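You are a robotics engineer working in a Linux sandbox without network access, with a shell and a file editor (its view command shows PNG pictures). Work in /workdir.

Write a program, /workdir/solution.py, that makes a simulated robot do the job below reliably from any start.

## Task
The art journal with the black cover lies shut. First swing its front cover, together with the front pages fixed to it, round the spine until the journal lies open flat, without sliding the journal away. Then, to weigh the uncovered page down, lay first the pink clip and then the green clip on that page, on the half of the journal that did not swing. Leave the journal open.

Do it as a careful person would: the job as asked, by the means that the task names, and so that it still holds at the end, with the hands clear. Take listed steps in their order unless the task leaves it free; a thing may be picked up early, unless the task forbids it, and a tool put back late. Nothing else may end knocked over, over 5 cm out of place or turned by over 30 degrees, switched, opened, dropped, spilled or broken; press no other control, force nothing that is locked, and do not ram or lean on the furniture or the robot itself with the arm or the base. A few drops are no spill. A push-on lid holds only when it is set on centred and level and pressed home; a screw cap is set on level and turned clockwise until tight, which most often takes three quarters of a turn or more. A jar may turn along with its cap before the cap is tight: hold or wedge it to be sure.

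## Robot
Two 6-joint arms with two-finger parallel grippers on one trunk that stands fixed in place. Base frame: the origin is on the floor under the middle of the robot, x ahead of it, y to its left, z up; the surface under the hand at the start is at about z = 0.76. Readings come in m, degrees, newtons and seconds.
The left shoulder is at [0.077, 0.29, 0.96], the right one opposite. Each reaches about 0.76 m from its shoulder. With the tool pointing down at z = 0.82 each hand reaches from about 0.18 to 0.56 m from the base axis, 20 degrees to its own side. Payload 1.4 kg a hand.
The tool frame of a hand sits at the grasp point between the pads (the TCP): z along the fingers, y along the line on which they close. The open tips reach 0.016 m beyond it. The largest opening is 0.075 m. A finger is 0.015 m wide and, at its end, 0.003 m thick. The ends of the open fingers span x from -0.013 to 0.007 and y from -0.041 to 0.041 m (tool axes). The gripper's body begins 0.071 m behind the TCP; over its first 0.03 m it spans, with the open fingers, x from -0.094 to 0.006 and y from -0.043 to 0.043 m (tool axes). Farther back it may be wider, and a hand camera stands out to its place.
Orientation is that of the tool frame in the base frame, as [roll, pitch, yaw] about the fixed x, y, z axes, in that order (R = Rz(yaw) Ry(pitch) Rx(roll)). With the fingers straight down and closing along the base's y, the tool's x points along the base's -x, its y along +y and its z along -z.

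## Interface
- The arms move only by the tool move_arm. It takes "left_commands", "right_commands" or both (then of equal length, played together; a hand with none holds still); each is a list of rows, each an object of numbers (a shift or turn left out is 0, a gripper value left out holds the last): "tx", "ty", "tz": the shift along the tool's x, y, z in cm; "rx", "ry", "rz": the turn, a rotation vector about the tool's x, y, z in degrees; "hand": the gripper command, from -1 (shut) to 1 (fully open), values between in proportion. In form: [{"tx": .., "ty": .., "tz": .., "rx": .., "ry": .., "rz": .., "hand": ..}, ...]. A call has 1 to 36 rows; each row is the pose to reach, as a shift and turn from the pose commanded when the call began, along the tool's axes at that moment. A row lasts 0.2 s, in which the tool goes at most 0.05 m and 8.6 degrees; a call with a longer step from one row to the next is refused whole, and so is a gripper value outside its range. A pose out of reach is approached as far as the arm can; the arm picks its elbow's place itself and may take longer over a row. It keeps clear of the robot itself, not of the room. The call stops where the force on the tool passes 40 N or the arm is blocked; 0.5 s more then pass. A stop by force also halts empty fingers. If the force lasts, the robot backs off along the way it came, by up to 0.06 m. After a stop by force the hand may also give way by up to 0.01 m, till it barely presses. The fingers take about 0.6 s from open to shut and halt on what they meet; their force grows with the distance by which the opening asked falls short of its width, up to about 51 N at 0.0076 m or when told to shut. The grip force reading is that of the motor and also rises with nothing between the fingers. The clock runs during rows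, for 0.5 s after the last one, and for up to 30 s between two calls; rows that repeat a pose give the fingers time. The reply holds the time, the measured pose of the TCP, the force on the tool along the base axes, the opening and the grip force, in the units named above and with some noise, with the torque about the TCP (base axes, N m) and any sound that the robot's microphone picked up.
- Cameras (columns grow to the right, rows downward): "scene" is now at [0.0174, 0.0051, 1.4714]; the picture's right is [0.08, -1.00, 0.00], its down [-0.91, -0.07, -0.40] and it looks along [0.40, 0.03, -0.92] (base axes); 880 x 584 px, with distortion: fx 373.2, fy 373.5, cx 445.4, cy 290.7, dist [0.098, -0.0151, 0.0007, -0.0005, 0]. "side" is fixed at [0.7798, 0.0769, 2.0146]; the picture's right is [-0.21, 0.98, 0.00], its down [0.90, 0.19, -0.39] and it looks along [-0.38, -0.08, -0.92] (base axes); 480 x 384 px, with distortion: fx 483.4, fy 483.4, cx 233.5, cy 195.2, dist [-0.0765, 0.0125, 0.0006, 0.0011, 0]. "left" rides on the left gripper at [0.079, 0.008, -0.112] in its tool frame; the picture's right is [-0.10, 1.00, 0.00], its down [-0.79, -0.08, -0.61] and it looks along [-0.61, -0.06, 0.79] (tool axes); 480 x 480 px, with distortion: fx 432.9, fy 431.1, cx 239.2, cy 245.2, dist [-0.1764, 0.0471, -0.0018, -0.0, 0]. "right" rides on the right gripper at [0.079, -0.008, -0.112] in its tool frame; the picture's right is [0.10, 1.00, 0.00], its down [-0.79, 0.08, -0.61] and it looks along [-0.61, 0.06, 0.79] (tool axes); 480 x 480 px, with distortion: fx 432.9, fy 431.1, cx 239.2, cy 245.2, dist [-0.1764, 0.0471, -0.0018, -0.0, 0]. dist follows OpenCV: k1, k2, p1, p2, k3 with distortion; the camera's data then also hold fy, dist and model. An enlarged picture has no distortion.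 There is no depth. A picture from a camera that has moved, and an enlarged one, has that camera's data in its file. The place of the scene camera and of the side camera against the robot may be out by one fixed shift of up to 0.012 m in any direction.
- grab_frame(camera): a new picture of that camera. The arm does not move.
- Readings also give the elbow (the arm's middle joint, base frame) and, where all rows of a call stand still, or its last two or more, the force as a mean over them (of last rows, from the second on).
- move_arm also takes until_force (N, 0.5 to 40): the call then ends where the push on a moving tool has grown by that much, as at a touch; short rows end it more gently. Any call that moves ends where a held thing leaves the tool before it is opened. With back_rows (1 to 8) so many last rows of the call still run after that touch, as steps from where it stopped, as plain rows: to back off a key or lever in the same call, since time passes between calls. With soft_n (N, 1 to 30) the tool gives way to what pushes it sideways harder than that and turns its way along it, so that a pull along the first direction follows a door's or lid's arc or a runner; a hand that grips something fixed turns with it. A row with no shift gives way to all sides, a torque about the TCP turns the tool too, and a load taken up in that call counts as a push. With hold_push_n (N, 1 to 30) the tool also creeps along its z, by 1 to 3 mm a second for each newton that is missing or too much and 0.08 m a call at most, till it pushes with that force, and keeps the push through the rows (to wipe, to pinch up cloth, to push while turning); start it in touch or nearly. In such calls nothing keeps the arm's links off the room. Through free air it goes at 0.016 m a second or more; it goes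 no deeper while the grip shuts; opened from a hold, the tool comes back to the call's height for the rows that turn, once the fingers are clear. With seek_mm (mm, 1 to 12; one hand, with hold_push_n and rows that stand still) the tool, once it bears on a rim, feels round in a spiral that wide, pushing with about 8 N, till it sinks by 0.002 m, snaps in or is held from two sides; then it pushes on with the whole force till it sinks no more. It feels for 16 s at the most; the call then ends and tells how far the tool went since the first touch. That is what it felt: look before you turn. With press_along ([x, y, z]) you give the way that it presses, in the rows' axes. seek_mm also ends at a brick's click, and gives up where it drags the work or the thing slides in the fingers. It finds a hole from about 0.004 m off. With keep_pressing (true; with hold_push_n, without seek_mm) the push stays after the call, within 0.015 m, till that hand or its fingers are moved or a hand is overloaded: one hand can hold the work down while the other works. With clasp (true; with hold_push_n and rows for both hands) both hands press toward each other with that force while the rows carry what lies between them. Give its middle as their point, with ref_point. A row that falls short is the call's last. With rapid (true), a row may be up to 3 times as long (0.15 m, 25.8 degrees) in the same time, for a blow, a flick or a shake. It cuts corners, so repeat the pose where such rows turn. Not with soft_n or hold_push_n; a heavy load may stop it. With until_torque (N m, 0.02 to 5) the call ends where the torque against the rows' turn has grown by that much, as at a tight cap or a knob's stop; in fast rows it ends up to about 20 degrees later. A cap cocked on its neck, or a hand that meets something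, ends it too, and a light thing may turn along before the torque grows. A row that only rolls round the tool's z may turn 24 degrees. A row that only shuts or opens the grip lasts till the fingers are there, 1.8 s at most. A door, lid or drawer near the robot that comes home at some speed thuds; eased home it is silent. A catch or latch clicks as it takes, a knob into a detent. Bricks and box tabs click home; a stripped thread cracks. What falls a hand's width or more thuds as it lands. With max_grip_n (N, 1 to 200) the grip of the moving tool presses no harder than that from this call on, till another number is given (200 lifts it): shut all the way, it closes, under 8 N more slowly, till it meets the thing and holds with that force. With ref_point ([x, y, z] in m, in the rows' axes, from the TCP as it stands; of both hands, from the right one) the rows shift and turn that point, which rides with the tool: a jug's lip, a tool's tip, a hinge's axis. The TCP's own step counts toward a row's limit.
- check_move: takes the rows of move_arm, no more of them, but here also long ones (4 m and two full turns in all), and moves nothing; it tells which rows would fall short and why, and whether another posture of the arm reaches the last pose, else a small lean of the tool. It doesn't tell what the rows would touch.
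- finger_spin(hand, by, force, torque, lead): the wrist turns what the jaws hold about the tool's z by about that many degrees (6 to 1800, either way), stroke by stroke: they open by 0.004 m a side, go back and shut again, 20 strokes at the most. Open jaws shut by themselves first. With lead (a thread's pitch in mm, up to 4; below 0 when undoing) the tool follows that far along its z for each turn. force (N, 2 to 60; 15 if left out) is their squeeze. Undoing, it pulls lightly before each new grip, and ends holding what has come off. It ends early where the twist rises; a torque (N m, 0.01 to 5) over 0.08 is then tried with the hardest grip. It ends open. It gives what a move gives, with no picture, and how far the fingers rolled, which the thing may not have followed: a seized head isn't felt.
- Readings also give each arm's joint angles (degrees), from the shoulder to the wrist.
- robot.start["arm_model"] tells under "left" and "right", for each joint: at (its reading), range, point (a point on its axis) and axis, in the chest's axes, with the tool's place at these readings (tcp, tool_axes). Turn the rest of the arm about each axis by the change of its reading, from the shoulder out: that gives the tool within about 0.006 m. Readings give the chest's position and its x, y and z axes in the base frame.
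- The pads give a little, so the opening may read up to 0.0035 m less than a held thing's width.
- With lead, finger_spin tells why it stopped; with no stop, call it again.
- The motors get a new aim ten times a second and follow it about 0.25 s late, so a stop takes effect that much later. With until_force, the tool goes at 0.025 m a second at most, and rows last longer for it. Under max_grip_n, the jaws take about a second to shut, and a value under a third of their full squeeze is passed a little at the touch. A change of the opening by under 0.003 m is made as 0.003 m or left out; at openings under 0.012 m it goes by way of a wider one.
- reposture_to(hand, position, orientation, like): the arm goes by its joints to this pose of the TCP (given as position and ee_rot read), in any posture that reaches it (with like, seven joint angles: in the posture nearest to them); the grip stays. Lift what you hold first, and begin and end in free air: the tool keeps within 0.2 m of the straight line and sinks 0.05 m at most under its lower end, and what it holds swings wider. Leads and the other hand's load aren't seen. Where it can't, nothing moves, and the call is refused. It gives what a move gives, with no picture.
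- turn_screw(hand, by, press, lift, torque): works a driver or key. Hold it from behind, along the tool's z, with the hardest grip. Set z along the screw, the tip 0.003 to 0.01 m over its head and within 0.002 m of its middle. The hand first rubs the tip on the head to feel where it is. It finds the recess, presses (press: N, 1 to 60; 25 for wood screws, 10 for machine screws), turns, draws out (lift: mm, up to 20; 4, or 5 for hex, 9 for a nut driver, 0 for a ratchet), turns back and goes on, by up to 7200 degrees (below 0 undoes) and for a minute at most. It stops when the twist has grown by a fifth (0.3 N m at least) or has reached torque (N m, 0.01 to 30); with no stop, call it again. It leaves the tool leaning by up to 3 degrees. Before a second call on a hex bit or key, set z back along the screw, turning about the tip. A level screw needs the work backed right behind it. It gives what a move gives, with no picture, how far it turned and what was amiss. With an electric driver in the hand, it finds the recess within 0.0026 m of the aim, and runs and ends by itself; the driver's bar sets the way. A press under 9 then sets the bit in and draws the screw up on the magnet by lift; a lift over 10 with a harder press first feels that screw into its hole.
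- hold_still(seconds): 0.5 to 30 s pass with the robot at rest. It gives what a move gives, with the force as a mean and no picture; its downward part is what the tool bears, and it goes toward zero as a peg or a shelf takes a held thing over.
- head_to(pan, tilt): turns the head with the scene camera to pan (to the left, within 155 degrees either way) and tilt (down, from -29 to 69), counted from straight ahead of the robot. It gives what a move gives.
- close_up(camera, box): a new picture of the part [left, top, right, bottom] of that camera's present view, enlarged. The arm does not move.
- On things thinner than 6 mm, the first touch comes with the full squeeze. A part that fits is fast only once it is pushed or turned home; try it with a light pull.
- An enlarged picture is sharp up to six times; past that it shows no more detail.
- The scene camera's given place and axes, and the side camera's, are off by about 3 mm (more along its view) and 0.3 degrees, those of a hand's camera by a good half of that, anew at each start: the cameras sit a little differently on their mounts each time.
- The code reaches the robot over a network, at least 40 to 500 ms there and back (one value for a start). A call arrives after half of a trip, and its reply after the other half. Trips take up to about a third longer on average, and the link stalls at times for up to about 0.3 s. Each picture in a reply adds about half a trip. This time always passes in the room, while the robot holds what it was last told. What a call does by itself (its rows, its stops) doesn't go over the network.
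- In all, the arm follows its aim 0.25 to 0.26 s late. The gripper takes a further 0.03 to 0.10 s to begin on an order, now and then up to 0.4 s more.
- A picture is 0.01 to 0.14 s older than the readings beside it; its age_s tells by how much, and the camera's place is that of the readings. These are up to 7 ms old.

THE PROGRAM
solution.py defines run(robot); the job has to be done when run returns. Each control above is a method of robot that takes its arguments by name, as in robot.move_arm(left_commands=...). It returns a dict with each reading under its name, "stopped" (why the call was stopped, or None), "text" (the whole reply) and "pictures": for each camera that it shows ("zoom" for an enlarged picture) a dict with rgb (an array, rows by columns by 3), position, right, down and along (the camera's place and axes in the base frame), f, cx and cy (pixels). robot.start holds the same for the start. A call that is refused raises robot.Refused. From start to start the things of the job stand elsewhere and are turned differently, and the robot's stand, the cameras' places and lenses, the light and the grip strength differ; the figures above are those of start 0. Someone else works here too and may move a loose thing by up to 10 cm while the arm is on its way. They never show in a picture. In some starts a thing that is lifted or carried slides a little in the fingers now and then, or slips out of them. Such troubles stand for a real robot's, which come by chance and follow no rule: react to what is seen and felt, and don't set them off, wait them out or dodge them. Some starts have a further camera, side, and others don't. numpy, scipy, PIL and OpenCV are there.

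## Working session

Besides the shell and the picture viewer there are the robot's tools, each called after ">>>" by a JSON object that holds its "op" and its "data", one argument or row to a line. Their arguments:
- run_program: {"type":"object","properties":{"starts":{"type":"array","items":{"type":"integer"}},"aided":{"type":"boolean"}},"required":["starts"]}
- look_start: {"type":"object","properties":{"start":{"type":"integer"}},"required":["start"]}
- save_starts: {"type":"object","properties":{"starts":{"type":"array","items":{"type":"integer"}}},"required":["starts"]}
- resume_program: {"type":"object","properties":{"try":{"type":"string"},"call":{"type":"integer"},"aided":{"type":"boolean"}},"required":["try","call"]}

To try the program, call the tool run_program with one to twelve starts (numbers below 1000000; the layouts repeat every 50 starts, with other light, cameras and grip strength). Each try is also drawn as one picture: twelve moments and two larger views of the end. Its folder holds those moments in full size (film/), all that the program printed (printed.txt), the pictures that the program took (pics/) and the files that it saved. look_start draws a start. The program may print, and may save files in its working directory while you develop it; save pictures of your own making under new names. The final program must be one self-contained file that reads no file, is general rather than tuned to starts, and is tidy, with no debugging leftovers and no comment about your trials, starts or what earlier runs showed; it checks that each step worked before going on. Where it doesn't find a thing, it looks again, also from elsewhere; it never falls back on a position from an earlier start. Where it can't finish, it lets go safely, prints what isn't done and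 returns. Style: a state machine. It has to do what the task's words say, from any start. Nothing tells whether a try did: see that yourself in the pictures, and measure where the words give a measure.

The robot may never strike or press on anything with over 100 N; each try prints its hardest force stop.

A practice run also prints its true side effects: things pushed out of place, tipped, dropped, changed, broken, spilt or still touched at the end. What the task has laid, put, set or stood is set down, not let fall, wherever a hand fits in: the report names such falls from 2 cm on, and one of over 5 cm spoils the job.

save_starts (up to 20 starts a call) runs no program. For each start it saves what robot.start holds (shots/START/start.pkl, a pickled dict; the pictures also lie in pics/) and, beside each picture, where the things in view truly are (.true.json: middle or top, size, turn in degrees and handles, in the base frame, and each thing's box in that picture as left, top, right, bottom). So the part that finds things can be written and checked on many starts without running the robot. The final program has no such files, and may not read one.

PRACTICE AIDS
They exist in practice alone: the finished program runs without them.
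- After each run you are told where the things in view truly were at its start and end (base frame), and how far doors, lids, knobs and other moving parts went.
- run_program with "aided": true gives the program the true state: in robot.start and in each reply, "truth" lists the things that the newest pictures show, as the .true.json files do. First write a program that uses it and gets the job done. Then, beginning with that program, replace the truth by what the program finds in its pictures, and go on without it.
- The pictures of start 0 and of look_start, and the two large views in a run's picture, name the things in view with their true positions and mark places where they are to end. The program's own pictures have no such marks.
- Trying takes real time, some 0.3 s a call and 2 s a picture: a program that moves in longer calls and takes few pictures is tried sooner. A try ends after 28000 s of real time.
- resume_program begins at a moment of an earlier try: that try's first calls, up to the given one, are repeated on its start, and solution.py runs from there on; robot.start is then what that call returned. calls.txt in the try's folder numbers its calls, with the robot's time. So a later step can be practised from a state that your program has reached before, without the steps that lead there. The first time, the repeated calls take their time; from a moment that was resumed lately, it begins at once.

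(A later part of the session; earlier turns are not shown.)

```bash
cd /workdir && ls && wc -l src/* && cat build.sh && cat src/a_geom.py src/b_arm.py
```

```text
build.sh
dev
pics
runs
shots
solution.py
solution_dev_014.py
solution_final_a.py
src
src_v1
start0
tools_list.py
v
  122 src/a_geom.py
  244 src/b_arm.py
  245 src/c_see.py
   85 src/d_clip.py
   26 src/dev_clip.py
   77 src/dev_open.py
  467 src/e_job.py
   17 src/x_body.py
   17 src/x_sweep.py
   63 src/z_dev.py
 1363 total
#!/bin/bash
cd /workdir; cat src/a_geom.py src/b_arm.py src/c_see.py src/d_clip.py src/e_job.py > solution.py
[ "$1" = final ] || cat src/z_dev.py >> solution.py
python -c "import ast;ast.parse(open('solution.py').read())" && wc -l solution.py
"""Open the art journal, then weigh its uncovered page down with the pink and the green clip.

The right hand lifts the cover by its index tab, the left hand takes it between loosely
open fingers and lowers it on the far side, and the right hand lays the clips on the page.
The journal's known outline also serves to find the true place of each hand.
All lengths are in metres; angles are in degrees unless a name says otherwise.
"""
import cv2
import numpy as np
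from scipy.optimize import least_squares, minimize
from scipy.spatial import ConvexHull
from scipy.spatial.transform import Rotation

UP = np.array([0.0, 0.0, 1.0])
DESK_Z = 0.76
WORK_AREA = ((0.14, 0.86), (-0.42, 0.32))

# The journal's frame: origin in the middle of the hinge, x to the fore edge,
# y from the tail to the head, z up.
HINGE_Z = 0.7735
COVER_X = (0.003, 0.1351)
PAGE_WIDTH = 0.1325
HALF_LENGTH = 0.108
COVER_TOP = 0.0055
TAB_END = 0.1568
TAB_Y = (-0.0198, -0.0034)
TAB_Z = 0.0036
TAB_MIDDLE = np.array([0.1465, np.mean(TAB_Y), TAB_Z])
FLAT_OPEN = 182.0

# The clips in the order of their laying, with the least tint that counts as their colour.
CLIP_TINTS = {"pink": 0.13, "green": 0.07}

# The robot's own bulk, with a margin.
PLATE_FRONT, PLATE_TOP = 0.18, 0.875
FOOT_RADIUS = 0.08

# The gripper, in the tool's frame.
FULL_OPENING = 0.075
FORK_OPENING = 0.034
TIP_X, TIP_Z = 0.003, 0.016
HOOK_TIP = np.array([TIP_X, FULL_OPENING / 2, TIP_Z])
TIP_GAP = 0.004  # between the fingertips and what a gripped clip lies on


class Trouble(Exception):
    """A step could not be carried out."""


# ---------------------------------------------------------------- geometry

def unit(vector):
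    vector = np.asarray(vector, float)
    return vector / np.linalg.norm(vector)


def turn(rotvec_rad):
    return cv2.Rodrigues(np.asarray(rotvec_rad, float))[0]


def turn_about(axis, degrees):
    return turn(unit(axis) * np.radians(degrees))


def rotvec_of(matrix):
    return Rotation.from_matrix(matrix).as_rotvec()


def level(degrees):
    """The level unit vector with this heading."""
    return np.array([np.cos(np.radians(degrees)), np.sin(np.radians(degrees)), 0.0])


def heading_of(vector):
    return np.degrees(np.arctan2(vector[1], vector[0]))


def tool_axes(heading, lean, roll=0.0):
    """Fingers leaning from straight down towards a heading, then rolled about themselves."""
    down = np.diag([-1.0, 1.0, -1.0])
    return turn_about(UP, heading) @ turn_about([0, 1, 0], -lean) @ down @ turn_about(UP, roll)


class Pose:
    def __init__(self, p, R):
        self.p, self.R = np.asarray(p, float), np.asarray(R, float)

    @staticmethod
    def placing(own_point, point, R):
        """The pose with axes R that has its own_point at point."""
        return Pose(np.asarray(point) - R @ np.asarray(own_point), R)

    def __call__(self, points):
        return np.asarray(points, float) @ self.R.T + self.p

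    def __matmul__(self, other):
        return Pose(self(other.p), self.R @ other.R)

    @property
    def heading(self):
        return heading_of(self.R[:, 0])

    def inverse(self):
        return Pose(-self.R.T @ self.p, self.R.T)

    def shifted(self, shift):
        return Pose(self.p + shift, self.R)

    def towards(self, other, share):
        return Pose(self.p + (other.p - self.p) * share,
                    turn(rotvec_of(other.R @ self.R.T) * share) @ self.R)

    def steps_to(self, other, stride, swing):
        """How many steps of at most this length and angle lead to the other pose."""
        angle = np.degrees(np.linalg.norm(rotvec_of(other.R @ self.R.T)))
        return int(max(1, np.ceil(np.linalg.norm(other.p - self.p) / stride), np.ceil(angle / swing)))


def cover_pose(journal, angle):
    """The frame of the front cover when it has swung by this angle."""
    return journal @ Pose(np.zeros(3), turn_about([0, -1, 0], angle))


# ---------------------------------------------------------------- arms

class Chain:
    """Kinematics of one arm, over its six moving joints."""
    MOVING = [0, 1, 3, 4, 5, 6]
    LEAST_ELBOW_BEND = 22.0

    def __init__(self, start, side):
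        model = start["arm_model"][side]
        chest = Pose(start["chest position"], np.array(start["chest axes"]).T)
        self.home = np.array(model["at"])[self.MOVING]
        self.low, self.high = np.array(model["range"], float)[self.MOVING].T
        self.low[2] = max(self.low[2], self.LEAST_ELBOW_BEND)
        self.points = chest(np.array(model["point"])[self.MOVING])
        self.axes = [unit(chest.R @ axis) for axis in np.array(model["axis"])[self.MOVING]]
        axes = Rotation.from_matrix(np.array(model["tool_axes"]).T).as_matrix()
        self.tool = chest @ Pose(model["tcp"], axes)

    def forward(self, joints):
        """The tool's pose and its Jacobian (per radian)."""
        link, points, axes = Pose(np.zeros(3), np.eye(3)), [], []
        for point, axis, change in zip(self.points, self.axes, np.radians(joints - self.home)):
            points.append(link(point))
            axes.append(link.R @ axis)
            link = link @ Pose.placing(point, point, turn(axis * change))
        tool = link @ self.tool
        return tool, np.vstack([np.cross(axes, tool.p - np.array(points)).T, np.transpose(axes)])

    def solve(self, pose, near):
        """Joint angles for a pose, regardless of their ranges, or None."""
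        joints, weight = np.array(near, float), np.array([1, 1, 1, 0.2, 0.2, 0.2])
        for _ in range(40):
            tool, jacobian = self.forward(joints)
            error = weight * np.r_[pose.p - tool.p, rotvec_of(pose.R @ tool.R.T)]
            if np.linalg.norm(error) < 5e-5:
                return joints
            jacobian = jacobian * weight[:, None]
            step = np.degrees(jacobian.T @ np.linalg.solve(jacobian @ jacobian.T + 2e-5 * np.eye(6), error))
            joints += step * min(1.0, 25.0 / np.abs(step).max())
            joints = np.clip(joints, self.low - 10, self.high + 10)
        return None

    def between(self, start, goal, stride, swing):
        """Even steps from one joint position to another, with a limit to the tool's shift and turn in each."""
        count = 1
        while True:
            path = list(np.linspace(start, goal, count + 1))
            poses = [self.forward(joints)[0] for joints in path]
            if all(a.steps_to(b, stride, swing) == 1 for a, b in zip(poses, poses[1:])):
                return path[1:]
            count += 1 + count // 6

    def slack(self, joints):
        """The least distance of a joint from the end of its range."""
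        return min((joints - self.low).min(), (self.high - joints).min())

    def clears_robot(self, joints):
        """Whether the hand keeps off the plate that bears the arms, and off this arm's foot."""
        points = self.forward(joints)[0](np.vstack(gripper_parts(0.05) + (CAMERA_BOX,)))
        at_plate = (points[:, 0] < PLATE_FRONT) & (points[:, 2] < PLATE_TOP)
        at_foot = np.linalg.norm((points - self.points[0])[:, :2], axis=1) < FOOT_RADIUS
        return not (at_plate | at_foot).any()


class Hand:
    """One arm. Poses going in and out are true ones; the joints' zero errors are allowed for."""
    ROWS_A_CALL = 36
    FRICTION = np.array([0.15, 0.55, 0.35, 0.3, 0.3, 0.25])  # how far each joint trails its command

    def __init__(self, robot, side):
        self.robot, self.side = robot, side
        self.chain = Chain(robot.start, side)
        self.base = self.chain.points[0]
        self.errors = np.zeros(9)  # six joint zeros (radians) and the base's shift
        self.opening = FULL_OPENING
        self.take_readings(robot.start)
        self.aim = self.command = self.joints  # where the joints are to go, and what they were told
        self.mount = self.read.inverse() @ Camera(robot.start["pictures"][side]).pose

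    def take_readings(self, reply):
        axes = Rotation.from_euler("xyz", reply[self.side + "_ee_rot"], degrees=True).as_matrix()
        self.read = Pose(reply[self.side + "_position"], axes)
        self.width = reply[self.side + "_width"]
        self.joints = np.array(reply[self.side + "_joint angles"])[Chain.MOVING]
        exact = self.chain.solve(self.read, self.joints)
        if exact is not None:
            self.joints = exact

    def pose_at(self, joints):
        return self.chain.forward(joints + np.degrees(self.errors[:6]))[0].shifted(self.errors[6:])

    @property
    def pose(self):
        return self.pose_at(self.joints)

    def bearing(self, point):
        return heading_of(point - self.base)

    def joints_for(self, pose, near=None, slack=1.0):
        """Joint readings at which the tool truly has this pose, or None if it is out of reach."""
        joints = self.chain.solve(pose.shifted(-self.errors[6:]), self.chain.home if near is None else near)
        if joints is None:
            return None
        joints = joints - np.degrees(self.errors[:6])
        return joints if self.chain.slack(joints) >= slack else None

    def reaches(self, *poses):
        postures = (self.joints_for(pose, slack=3.0) for pose in poses)
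        return all(joints is not None and self.chain.clears_robot(joints) for joints in postures)

    def learn(self, sightings):
        """Work out the errors from pairs of joint readings and the tool's true pose (a Kalman filter)."""
        self.errors = np.zeros(9)
        doubt = np.diag(np.r_[[0.02] * 3, [0.045] * 3, 0.007, 0.007, 0.003] ** 2)
        noise = np.diag(np.r_[[0.0015] * 3, [0.006] * 3] ** 2)
        for joints, measured in sightings:
            believed = self.pose_at(joints)
            effect = np.hstack([self.chain.forward(joints)[1], np.eye(6, 3)])
            gain = doubt @ effect.T @ np.linalg.inv(effect @ doubt @ effect.T + noise)
            self.errors += gain @ np.r_[measured.p - believed.p, rotvec_of(measured.R @ believed.R.T)]
            doubt = (np.eye(9) - gain @ effect) @ doubt

    def look(self):
        """A picture from the hand's camera, with its true pose and the hand masked out."""
        camera = Camera(self.robot.grab_frame(camera=self.side)["pictures"][self.side])
        joints = self.chain.solve(camera.pose @ self.mount.inverse(), self.joints)
        if joints is not None:
            self.joints = joints
        camera.pose = self.pose @ self.mount
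        for part in gripper_parts(self.width):
            outline = cv2.convexHull(camera.project(self.pose(part)).astype(np.int32))
            cv2.fillConvexPoly(camera.hidden, outline, 1)
        return camera

    def play(self, path, opening=None, **options):
        """Run through joint positions, leading each joint by its friction."""
        if opening is not None:
            self.opening = opening
        commands = [self.command]
        for joints in path:
            drag = np.clip(commands[-1] - self.aim + 10 * (joints - self.aim), -self.FRICTION, self.FRICTION)
            commands += self.chain.between(commands[-1], joints + drag, 0.048, 8.4)
            self.aim = joints
        for first in range(1, len(commands), self.ROWS_A_CALL):
            self.send(commands[first:first + self.ROWS_A_CALL], **options)

    def send(self, commands, **options):
        """One call of the robot, with a row for each joint position."""
        origin, rows = self.chain.forward(self.command)[0].inverse(), []
        grip = float(np.clip(2 * self.opening / FULL_OPENING - 1, -1, 1))
        for joints in commands:
            step = origin @ self.chain.forward(joints)[0]
            numbers = np.r_[step.p * 100, np.degrees(rotvec_of(step.R))].tolist()
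            rows.append(dict(zip(("tx", "ty", "tz", "rx", "ry", "rz"), numbers), hand=grip))
        try:
            reply = self.robot.move_arm(**{self.side + "_commands": rows}, **options)
        except self.robot.Refused as refusal:
            self.aim = self.command
            raise Trouble(f"a move of the {self.side} arm was refused: {refusal}") from refusal
        self.take_readings(reply)
        self.command = commands[-1]
        far_off = self.chain.forward(self.command)[0].steps_to(self.read, 0.04, 9.0) > 1
        if reply["stopped"] or far_off or "out of reach" in reply["text"]:
            self.aim = self.command = self.joints
        if reply["stopped"] or far_off:
            raise Trouble(f"the {self.side} arm stopped: {reply['stopped'] or 'it fell short'}")

    def travel(self, pose, opening=None):
        """Go through free air by the joints."""
        goal = self.joints_for(pose)
        if goal is None:
            raise Trouble(f"the {self.side} arm cannot reach {np.round(pose.p, 3)}")
        self.play(self.chain.between(self.aim, goal, 0.04, 7.0), opening)

    def follow(self, poses, stride=0.02, lead=False):
        """Go in straight lines through the poses; with lead, aim ahead by as much as the arm now trails."""
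        ahead = np.clip(self.aim - self.joints, -2.0, 2.0) if lead else 0.0
        path, joints = [], self.aim - ahead
        last = self.pose_at(joints)
        for pose in poses:
            count = last.steps_to(pose, stride, 5.6)
            for step in range(1, count + 1):
                joints = self.joints_for(last.towards(pose, step / count), joints, slack=-1.0)
                if joints is None:
                    raise Trouble(f"the {self.side} arm cannot reach {np.round(pose.p, 3)}")
                path.append(joints + ahead)
            last = pose
        self.play(path)

    def settle(self, pose, within):
        """Make up for what is left of the joints' lag by aiming beyond the pose."""
        goal = self.joints_for(pose, self.joints, slack=-1.0)
        for _ in range(2):
            if goal is not None and np.linalg.norm(self.pose.p - pose.p) > within:
                self.play([self.aim + np.clip(0.8 * (goal - self.joints), -0.8, 0.8)])

    def set_opening(self, opening, **options):
        self.play([self.aim] * 3, opening, **options)

    def retreat(self, shift):
        """Make as much of a straight move as is in reach."""
        poses = [self.pose.shifted(shift * share) for share in (1.0, 0.75, 0.5, 0.25, 0.0)]
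        self.follow([next(filter(self.reaches, poses), poses[-1])], 0.012)

    def withdraw(self, distance):
        self.retreat(-distance * self.pose.R[:, 2])

    def park(self):
        """Wait high up on this arm's own side, out of the scene camera's view."""
        heading = 25 if self.side == "left" else -25
        pose = Pose(np.r_[self.base[:2], 1.0] + 0.26 * level(heading), tool_axes(heading, 5))
        if np.linalg.norm(self.pose.p - pose.p) > 0.04:
            self.travel(pose, FULL_OPENING)

    def viewpoints(self, target, headings, distance=0.34):
        """For each heading, the steepest reachable pose with the target in clear view beyond the fingers."""
        focus = self.mount.p + unit([-0.36, 0, 0.93]) * distance
        for heading in headings:
            poses = (Pose.placing(focus, target, tool_axes(heading, lean)) for lean in range(20, 50, 5))
            pose = next(filter(self.reaches, poses), None)
            if pose is not None:
                yield pose


CAMERA_BOX = np.array([(x, y, z) for x in (0.06, 0.1) for y in (-0.03, 0.03) for z in (-0.135, -0.1)])


def gripper_parts(width):
    """Convex point sets, in the tool's frame, that enclose the fingers, their rail and the body."""
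    finger = np.array([(0.010, -0.002, 0.019), (-0.004, -0.003, 0.019), (0.010, 0.006, 0.019),
                       (0.012, 0.031, -0.05), (0.012, 0.031, -0.065), (0.012, -0.002, -0.065),
                       (-0.004, 0.005, 0.019), (-0.09, -0.002, -0.05), (-0.09, 0.018, -0.05),
                       (-0.09, -0.002, -0.07)]) + [0, width / 2, 0]
    rail = np.array([(x, y, z) for x in (0.01, 0.0) for y in np.linspace(-0.06, 0.06, 5) for z in (-0.059, -0.1)])
    body = np.array([(x, y, z) for x in (-0.094, 0.006) for y in (-0.043, 0.043) for z in (-0.071, -0.101)])
    return finger, finger * [1, -1, 1], rail, body


def clearance(poses, width, points):
    """How far the points stay outside the gripper at all of these poses (at least)."""
    local = np.vstack([pose.inverse()(points) for pose in poses])
    faces = [ConvexHull(part).equations for part in gripper_parts(width) + (CAMERA_BOX,)]
    return min((local @ face[:, :3].T + face[:, 3]).max(1).min() for face in faces)
```

```bash
cd /workdir && cat src/e_job.py
```

```text
# ---------------------------------------------------------------- looking over the desk

class Overview:
    """The cameras that see the whole desk."""
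    HEAD_POSES = ((-5, 58), (-24, 64), (14, 50))

    def __init__(self, robot):
        self.robot = robot
        self.places = [("scene", head) for head in self.HEAD_POSES]
        if "side" in robot.start["pictures"]:
            self.places.append(("side", None))
        self.name = self.head = None
        self.whole = {}
        self.rise = {"scene": 0.0, "side": 0.0}  # how much higher each camera is than it says

    def pictures(self):
        """Pictures of the work area, each from another place."""
        corners = [(x, y, DESK_Z) for x in WORK_AREA[0] for y in WORK_AREA[1]]
        for name, head in self.places:
            self.name = name
            if head not in (None, self.head):
                self.robot.head_to(pan=head[0], tilt=head[1])
                self.head = head
                self.whole.pop(name, None)
            if name not in self.whole:
                self.whole[name] = Camera(self.robot.grab_frame(camera=name)["pictures"][name])
            yield self.close_up(corners)

    def close_up(self, points):
        whole = self.whole[self.name]
        pixels = whole.project(points)
        low = np.clip(pixels.min(0), 0, whole.size - 41)
        high = np.clip(pixels.max(0), low + 40, whole.size - 1)
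        reply = self.robot.close_up(camera=self.name, box=np.r_[low, high].astype(int).tolist())
        camera = Camera(reply["pictures"]["zoom"])
        camera.pose = camera.pose.shifted(UP * self.rise[self.name])
        return camera

    def find_shut_journal(self, picture):
        for guess in guess_journal(picture)[:2]:
            camera = self.close_up(guess([(x, y, 0) for x in (-0.03, 0.19) for y in (-0.14, 0.14)]))
            journal = OUTLINE.fit(camera, guess, (0.02, 0.01, 0.1), 0.015)
            if journal is not None and abs(HINGE_Z - journal.p[2]) < 0.025:
                rise = HINGE_Z - journal.p[2]
                self.rise[self.name] += rise
                picture.pose = picture.pose.shifted(UP * rise)
                return journal.shifted(UP * rise)
        return None

    def find_journal(self):
        """The journal's pose, whether it lies open, and the picture that showed it."""
        for picture in self.pictures():
            journal = find_open_journal(picture)
            if journal is not None:
                return journal, True, picture
            journal = self.find_shut_journal(picture)
            if journal is not None:
                return journal, False, picture
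        raise Trouble("the journal is nowhere to be seen, shut or open")


# ---------------------------------------------------------------- poses of the hands

def backed(pose, distance):
    return pose.shifted(-distance * pose.R[:, 2])


def hook_pose(journal, skew, angle=0.0, out=0.0, up=0.0):
    """The wide open right hand with its lower fingertip under the tab of a cover at this angle.

    It comes in at a skew that avoids the clips; on the way up it goes deeper and swings clear of the left hand.
    """
    R = tool_axes(journal.heading + 180 + np.interp(angle, (15, 45), (skew, 12)), 50, -90)
    edge = cover_pose(journal, angle)([TAB_END, TAB_MIDDLE[1], TAB_Z])
    depth = np.interp(angle, (0, 6), (0.015, 0.02))
    return Pose.placing(HOOK_TIP, edge + depth * R[:, 2] + journal.R @ [out, 0, up], R)


def fork_pose(journal, slant, angle):
    """The left hand with a finger on either side of the tail edge of a cover at this angle.

    On the way up the fingers lie in the cover's plane, so that they do not wedge the journal away;
    on the way down they slope to the desk, so that the hand stays above it.
    """
    slope, depth = np.interp(angle, (70, 170), (slant, 28)), 0.032
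    R = tool_axes(journal.heading + 90, 90 - slope, min(90 - angle, 0))
    R = turn_about(journal.R[:, 1], max(90 - angle, 0)) @ R
    cover = cover_pose(journal, angle)
    edge = cover([0.102, -HALF_LENGTH, 0.003 - depth / 2 * R[:, 2] @ cover.R[:, 2]])
    return Pose.placing([0, 0, TIP_Z - depth], edge, R)


def fork_exit(journal, slant):
    """The left hand's last poses: with the cover all but down, slipped out from under it, and raised."""
    end = fork_pose(journal, slant, 170)
    lowest = min(end([TIP_X, side * (FORK_OPENING / 2 + 0.003), TIP_Z])[2] for side in (-1, 1))
    end = end.shifted(UP * (DESK_Z + 0.005 - lowest))
    return [end.shifted(journal.R @ shift) for shift in ([0, 0, 0], [0, -0.052, 0.007], [0, -0.065, 0.1])]


def tip_height(pose):
    """The height of the fingertips of a hand that closes along a level line."""
    return pose([TIP_X + 0.003, 0, TIP_Z])[2]


def grasp_pose(ground, heading, lean, gap=TIP_GAP):
    """Fingers on both sides of a clip whose middle is over this point, their tips just off the floor."""
    pose = Pose.placing([0, 0, TIP_Z - 0.01], ground, tool_axes(heading, lean))
    return pose.shifted(UP * (ground[2] + gap - tip_height(pose)))


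def carried(pose, floor):
    """The pose that has a clip, gripped at this floor's height, just high enough to pass over the other."""
    return pose.shifted(UP * (DESK_Z + 0.042 - floor))


# ---------------------------------------------------------------- the job

class Job:
    """A state machine: each state is a method that returns the next state, or None at the end."""
    MOST_SURVEYS = 18
    LIFT_ANGLE = 47
    FORK_STANDOFF = 0.07
    HOVER = 0.09
    CLIP_GRIP_N = 25
    # Places for a clip in the journal's frame, best first: on the page, and on the desk clear of the tab.
    SPOTS_ON_PAGE = [(x, y) for x in (0.082, 0.07) for y in (0.04, -0.04, 0.065, -0.065)]
    SPOTS_ASIDE = [(0.23, 0.06), (0.2, 0.06), (0.3, 0.06), (0.31, 0.0), (0.31, -0.06), (0.35, 0.05)]

    def __init__(self, robot):
        self.left, self.right = Hand(robot, "left"), Hand(robot, "right")
        self.overview = Overview(robot)
        self.surveys = 0
        self.calibrated = self.is_open = False
        self.journal = None
        self.clips = {}
        self.laid = 0  # how many of the clips were set down on the page and are still there
        self.near_journal = self.skew = self.slant = self.angle = None  # for the opening under way
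        self.colour = self.spots = self.spot = self.lean = self.release = None  # for the clip under way
        self.leans_tried = []

    def run(self):
        recovery = {self.lift: self.lower_cover, self.take_over: self.free_left, self.free_left: self.lower_cover,
                    self.pick: self.put_down, self.carry: self.put_down, self.put_down: self.let_go,
                    self.back_off: self.survey}
        state = self.survey
        while state is not None:
            try:
                state = state()
            except Trouble as trouble:
                print(f"Trouble in {state.__name__}: {trouble}")
                state = recovery.get(state, self.back_off)
        missing = [] if self.is_open else ["the journal is not open"]
        missing += [f"the {colour} clip is not laid" for colour in list(CLIP_TINTS)[self.laid:]]
        print("Not done: " + "; ".join(missing) + "." if missing else "The journal is open, both clips are on it.")

    # ------------------------------------------------------------ looking

    def look_over_desk(self):
        self.right.park()
        self.left.park()
        self.journal, self.is_open, picture = self.overview.find_journal()
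        self.clips = {colour: find_clip(picture, colour, self.journal) for colour in CLIP_TINTS}

    def survey(self):
        """With the hands clear, see how things stand and choose the next step."""
        self.surveys += 1
        if self.surveys > self.MOST_SURVEYS + 1:
            return None
        self.look_over_desk()
        if self.is_open:
            step = self.next_clip()
        else:
            self.laid = 0
            step = self.plan_opening if self.calibrated else self.calibrate
        return step if self.surveys <= self.MOST_SURVEYS else None

    def next_clip(self):
        """Turn to the first clip that has not been laid, or is no longer on the page."""
        for count, colour in enumerate(CLIP_TINTS):
            self.clips[colour] = self.clips[colour] or self.search(colour)
            if count == self.laid or not on_page(self.journal, self.clips[colour].points):
                self.laid, self.colour = count, colour
                self.spots = [self.journal([x, y, 0]) for x, y in self.SPOTS_ON_PAGE]
                return self.plan_move
        return None

    def search(self, colour):
        """Look for a clip from the other places, and then with the right hand's camera."""
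        for picture in self.overview.pictures():
            clip = find_clip(picture, colour, self.journal)
            if clip is not None:
                return clip
        for target in [np.array([x, y, DESK_Z]) for x in (0.3, 0.5) for y in (-0.3, -0.1, 0.1)]:
            for pose in self.right.viewpoints(target, [self.right.bearing(target)]):
                self.right.travel(pose)
                clip = find_clip(self.right.look(), colour, self.journal)
                if clip is not None:
                    self.right.park()
                    return clip
        raise Trouble(f"the {colour} clip is nowhere to be seen")

    def calibrate(self):
        """Let each hand look at the shut journal, which tells where that hand truly is."""
        journal, sightings = self.journal, {self.left: [], self.right: []}
        for hand, turns in ((self.left, (90, 130, 60, 160)), (self.right, (180, 140, 210, 110))):
            for pose in hand.viewpoints(journal([0.07, 0, 0]), journal.heading + np.array(turns)):
                hand.travel(pose)
                seen = sight_journal(hand.look(), journal, (0.03, 0.1, 0.1), 0.02)
                if seen is not None:
                    sightings[hand].append((hand.joints, journal @ seen.inverse() @ hand.pose))
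                if len(sightings[hand]) == 2:
                    break
            if not sightings[hand]:
                raise Trouble(f"the {hand.side} hand does not see the journal")
            hand.park()
        self.look_over_desk()
        if journal.steps_to(self.journal, 0.004, 1.5) > 1:
            raise Trouble("the journal has been moved")
        for hand, pairs in sightings.items():
            hand.learn(pairs)
        self.calibrated = True
        return self.plan_opening

    # ------------------------------------------------------------ opening the journal

    def plan_opening(self):
        """Choose ways for both hands that are in reach; first move aside a clip that bars the tab."""
        journal = self.journal

        def fork_way(slant):
            sweep = [fork_pose(journal, slant, a) for a in (self.LIFT_ANGLE - 5, self.LIFT_ANGLE + 3, 70, 110, 140)]
            return sweep + [backed(pose, self.FORK_STANDOFF) for pose in sweep[:2]] + fork_exit(journal, slant)

        def hook_way(skew):
            arc = [hook_pose(journal, skew, angle) for angle in (0, 20, self.LIFT_ANGLE)]
            return arc + [hook_pose(journal, skew, out=0.02, up=0.06)]

        def nearest_clip(skew):
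            poses = [hook_pose(journal, skew, out=out, up=-0.003) for out in (0, 0.01, 0.02)]
            return min(((clearance(poses, FULL_OPENING, clip.points), colour)
                        for colour, clip in self.clips.items() if clip is not None), default=(1.0, None))

        slants = [slant for slant in (25, 31, 38, 46) if self.left.reaches(*fork_way(slant))]
        skews = [skew for skew in (0, 15, -15, 30) if self.right.reaches(*hook_way(skew))]
        if not slants or not skews:
            raise Trouble("the cover is out of reach")
        for skew in skews:
            if nearest_clip(skew)[0] > 0.004:
                self.skew, self.slant = skew, slants[0]
                return self.hook
        self.colour = nearest_clip(skews[0])[1]
        self.spots = [np.r_[journal([x, y, 0])[:2], DESK_Z] for x, y in self.SPOTS_ASIDE]
        return self.plan_move

    def sight_tab(self):
        """Refresh the journal's pose from the right hand's camera."""
        seen = sight_journal(self.right.look(), self.near_journal, (0.01, 0.01, 0.02), 0.008)
        if seen is None or np.linalg.norm(seen(TAB_MIDDLE) - self.journal(TAB_MIDDLE)) > 0.016:
            raise Trouble("the tab is not where it was")
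        self.near_journal = seen

    def hook(self):
        """Bring the left hand near, and the right hand's lower fingertip under the tab."""
        right, skew = self.right, self.skew
        self.near_journal, self.calibrated = self.journal, False  # a second attempt starts with new sightings
        self.left.travel(backed(fork_pose(self.journal, self.slant, self.LIFT_ANGLE), self.FORK_STANDOFF), 0.058)
        right.travel(hook_pose(self.journal, skew, out=0.02, up=0.06), FULL_OPENING)
        self.sight_tab()
        before = hook_pose(self.near_journal, skew, out=0.02)
        right.follow([before.shifted(UP * 0.015)])
        right.follow([before], 0.006, lead=True)
        self.sight_tab()
        right.settle(hook_pose(self.near_journal, skew, out=0.02), 0.003)
        under = hook_pose(self.near_journal, skew, up=-0.001)
        right.follow([under], 0.005, lead=True)
        right.settle(under, 0.0025)
        x, y, z = self.near_journal.inverse()(right.pose(HOOK_TIP))
        if not (x < TAB_END - 0.006 and abs(y - TAB_MIDDLE[1]) < 0.007 and z < 0):
            raise Trouble("the fingertip has not got under the tab")
        return self.lift

    def check_cover(self, least):
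        """Read the cover's angle off its tab, with either hand's camera."""
        for hand in (self.right, self.left):
            angle = tab_angle(hand.look(), self.near_journal)
            if angle is not None and angle >= least:
                self.angle = angle
                return
        raise Trouble("the cover is not up")

    def lift(self):
        """Raise the cover by its tab."""
        for angle, least in ((6, None), (12, None), (20, 10), (29, None), (38, None), (self.LIFT_ANGLE, 38)):
            self.right.follow([hook_pose(self.near_journal, self.skew, angle)], 0.006, lead=True)
            if least is not None:
                self.check_cover(least)
        return self.take_over

    def take_over(self):
        """Put the left fingers loosely round the cover, and take the right hand away."""
        fork = fork_pose(self.journal, self.slant, np.clip(self.angle - 1, self.LIFT_ANGLE - 5, self.LIFT_ANGLE + 3))
        self.left.follow([backed(fork, 0.05)], 0.01)
        self.left.follow([fork], 0.01, lead=True)
        self.left.set_opening(FORK_OPENING)
        self.right.withdraw(0.06)
        self.check_cover(25)
        return self.lay_open

    def lay_open(self):
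        """Swing the cover over, lower it to the desk and slip the fingers out."""
        self.right.park()
        angles = np.linspace(self.LIFT_ANGLE + 3, 162, 30)
        self.left.follow([fork_pose(self.journal, self.slant, angle) for angle in angles])
        down, out, away = fork_exit(self.journal, self.slant)
        self.left.follow([down], 0.005, lead=True)
        self.left.follow([out], 0.005)
        self.left.follow([away])
        return self.survey

    # ------------------------------------------------------------ moving a clip

    def other_clips(self):
        return [clip for colour, clip in self.clips.items() if colour != self.colour and clip is not None]

    def grasps(self, clip, lean, askew):
        """Merit, pose and opening of the reachable grasps that close this far from square across a clip."""
        floor = clip.pose.p[2]
        journal = journal_points(self.journal, self.is_open) - UP * (floor - DESK_Z)
        neighbours = np.vstack([journal] + [other.points for other in self.other_clips()])
        openings = np.array([0.054, 0.046] if clip.on_its_side else [0.044, 0.034])
        for heading in clip.pose.heading + np.unique([askew, -askew, 180 + askew, 180 - askew]):
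            aside = abs((heading - self.right.bearing(clip.pose.p) + 180) % 360 - 180)
            for shift, rise in ((0, 0), (-0.008, 0), (0.008, 0), (-0.008, 0.011)):
                grasp = grasp_pose(clip.pose([shift, 0, 0]), heading, lean, TIP_GAP + rise)
                if not self.right.reaches(grasp, backed(grasp, self.HOVER), carried(grasp, floor)):
                    continue
                for opening in openings + 0.0005 * askew:
                    room = clearance([grasp, backed(grasp, 0.02)], opening, neighbours)
                    merit = min(room, 0.004) + 0.2 * (opening - abs(shift)) - 0.4 * rise
                    yield merit - 0.0005 * askew - 1e-5 * aside, grasp, opening

    def choose_grasp(self, clip, lean):
        """The squarest grasp in reach that keeps best clear of the neighbours, or None."""
        for askew in (0, 20, 40):
            options = list(self.grasps(clip, lean, askew))
            if options:
                return max(options, key=lambda option: option[0])
        return None

    def choose_release(self):
        """A free spot that is in reach, a steep lean there, and the pose that sets a clip down on it."""
        def room(spot):
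            gaps = [np.linalg.norm((other.points - spot)[:, :2], axis=1).min() for other in self.other_clips()]
            return min(gaps + [0.055])

        for spot in sorted(self.spots, key=room, reverse=True):
            for lean in [*range(15, 46, 3), 8]:
                release = grasp_pose(spot, self.right.bearing(spot), lean)
                if self.right.reaches(release, carried(release, spot[2])):
                    return spot, lean, release
        raise Trouble(f"no spot for the {self.colour} clip is in reach")

    def plan_move(self):
        """Choose where the clip goes, and a lean of the hand that tilts it as little as may be on the way."""
        self.spot, lean, release = self.choose_release()
        merits = {}
        for tilt in (0, -8, 8, -16, 16, -25):
            choice = self.choose_grasp(self.clips[self.colour], lean + tilt)
            if choice is not None:
                merits[tilt] = choice[0] - 0.0004 * abs(tilt) - 0.002 * self.leans_tried.count(lean + tilt)
        if not merits:
            raise Trouble(f"the {self.colour} clip is out of reach")
        tilt = max(merits, key=merits.get)
        self.lean, self.release = lean + tilt, release.shifted(UP * 0.0004 * abs(tilt))
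        self.leans_tried.append(self.lean)
        return self.pick

    def pick(self):
        """Close in on the clip, looking again on the way, and grip it across its waist."""
        right = self.right
        _, grasp, opening = self.choose_grasp(self.clips[self.colour], self.lean)
        right.travel(backed(grasp, self.HOVER), opening)
        for distance, lead in ((0.045, False), (0.018, True)):
            clip = find_clip(right.look(), self.colour, self.journal)
            choice = clip and self.choose_grasp(clip, self.lean)
            if not choice or grasp.steps_to(choice[1], 0.03, 25) > 1:
                raise Trouble(f"the {self.colour} clip is not where it was")
            self.clips[self.colour] = clip
            _, grasp, right.opening = choice
            right.follow([backed(grasp, distance)], 0.012, lead)
        right.follow([grasp], 0.006, lead=True)
        right.settle(grasp, 0.003)
        if np.linalg.norm(right.pose.p - grasp.p) > 0.01:
            raise Trouble(f"the fingers do not get down beside the {self.colour} clip")
        right.set_opening(0.0, max_grip_n=self.CLIP_GRIP_N)
        self.check_grip()
        return self.carry

    def check_grip(self):
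        if not 0.006 < self.right.width < 0.032:
            raise Trouble(f"the {self.colour} clip is not between the fingers")

    def carry(self):
        """Carry the clip low to its spot, coming in over the fore edge, and set it down."""
        right, floor = self.right, self.clips[self.colour].pose.p[2]
        release = self.release.shifted(UP * (tip_height(right.pose) - floor - TIP_GAP))
        above = carried(release, self.spot[2])
        entry = above.shifted(self.journal.R[:, 0] * (0.09 if self.is_open else 0.0))
        right.follow([carried(right.pose, floor)], 0.01)
        self.check_grip()
        right.follow([entry, above])
        right.follow([release.shifted(UP * 0.012)], 0.008)
        self.check_grip()
        right.follow([release.shifted(-UP * 0.001)], 0.004, lead=True)
        self.check_grip()
        if tip_height(right.pose) > tip_height(release) + 0.016:
            raise Trouble(f"the {self.colour} clip does not get down to its spot")
        self.leans_tried.clear()
        if self.is_open:
            self.laid += 1
        return self.let_go

    def let_go(self):
        """Open the fingers a little and draw them back."""
        self.right.set_opening(self.right.width + 0.026)
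        self.right.withdraw(0.08)
        return self.survey

    # ------------------------------------------------------------ getting out of trouble

    def free_left(self):
        """Take the left fingers off the cover."""
        self.left.set_opening(0.058)
        self.left.withdraw(0.05)
        return self.lower_cover

    def lower_cover(self):
        """Let the cover down again if it still rests on the right finger."""
        x, _, z = self.near_journal.inverse()(self.right.pose(HOOK_TIP))
        angle = tab_angle(self.right.look(), self.near_journal)
        if angle is not None and angle > 4 and np.hypot(x, z) < TAB_END:
            self.right.follow([hook_pose(self.near_journal, self.skew, a) for a in np.linspace(angle, 0, 8)], 0.008)
        return self.back_off

    def put_down(self):
        """Lower whatever the right hand still holds straight down."""
        right = self.right
        if right.opening > 0 or right.width < 0.004:
            return self.back_off
        floor = HINGE_Z if on_page(self.journal, right.pose.p, -0.03) else DESK_Z
        right.retreat(UP * min(0.0, floor + TIP_GAP - tip_height(right.pose)))
        return self.let_go

    def back_off(self):
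        """Draw both hands back and up, to start afresh."""
        for hand in (self.right, self.left):
            if hand.pose.p[2] < DESK_Z + 0.16:
                hand.withdraw(0.05)
                hand.retreat(UP * 0.05)
        return self.survey


def run(robot):
    Job(robot).run()
```

>>> {"op": "look_start", "data": {
  "start": 36
}}

```text
time: 0.0
left_position: [0.2572, 0.0906, 1.005]
left_ee_rot: [-179.7, 0.1, 179.8]
left_wrist_force: [0.1, -0.3, 0.0]
left_moment: [0.02, 0.01, -0.01]
left_width: 0.075
left_gripper_force: 0.0
left_joint angles: [40.9, 10.4, 0.0, 87.5, 81.9, 89.8, 40.7]
left_elbow: [0.1111, 0.2562, 1.22]
right_position: [0.2943, -0.1568, 1.0053]
right_ee_rot: [179.2, 0.4, -179.9]
right_wrist_force: [0.2, -0.5, 0.8]
right_moment: [0.04, 0.01, -0.01]
right_width: 0.075
right_gripper_force: 0.1
right_joint angles: [27.0, 8.5, 0.0, 89.6, 81.1, 89.5, 26.9]
right_elbow: [0.1129, -0.2731, 1.2209]
chest position: [0.0001, -0.0, 0.96]
chest axes: [[1.0, 0.0002, 0.0], [-0.0002, 1.0, 0.0], [0.0, 0.0, 1.0]]
head pan, tilt: [-16.3, 52.8]
pictures: runs/021_start36/pics/000_scene.png, runs/021_start36/pics/000_right.png, runs/021_start36/pics/000_left.png, runs/021_start36/pics/000_side.png
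```

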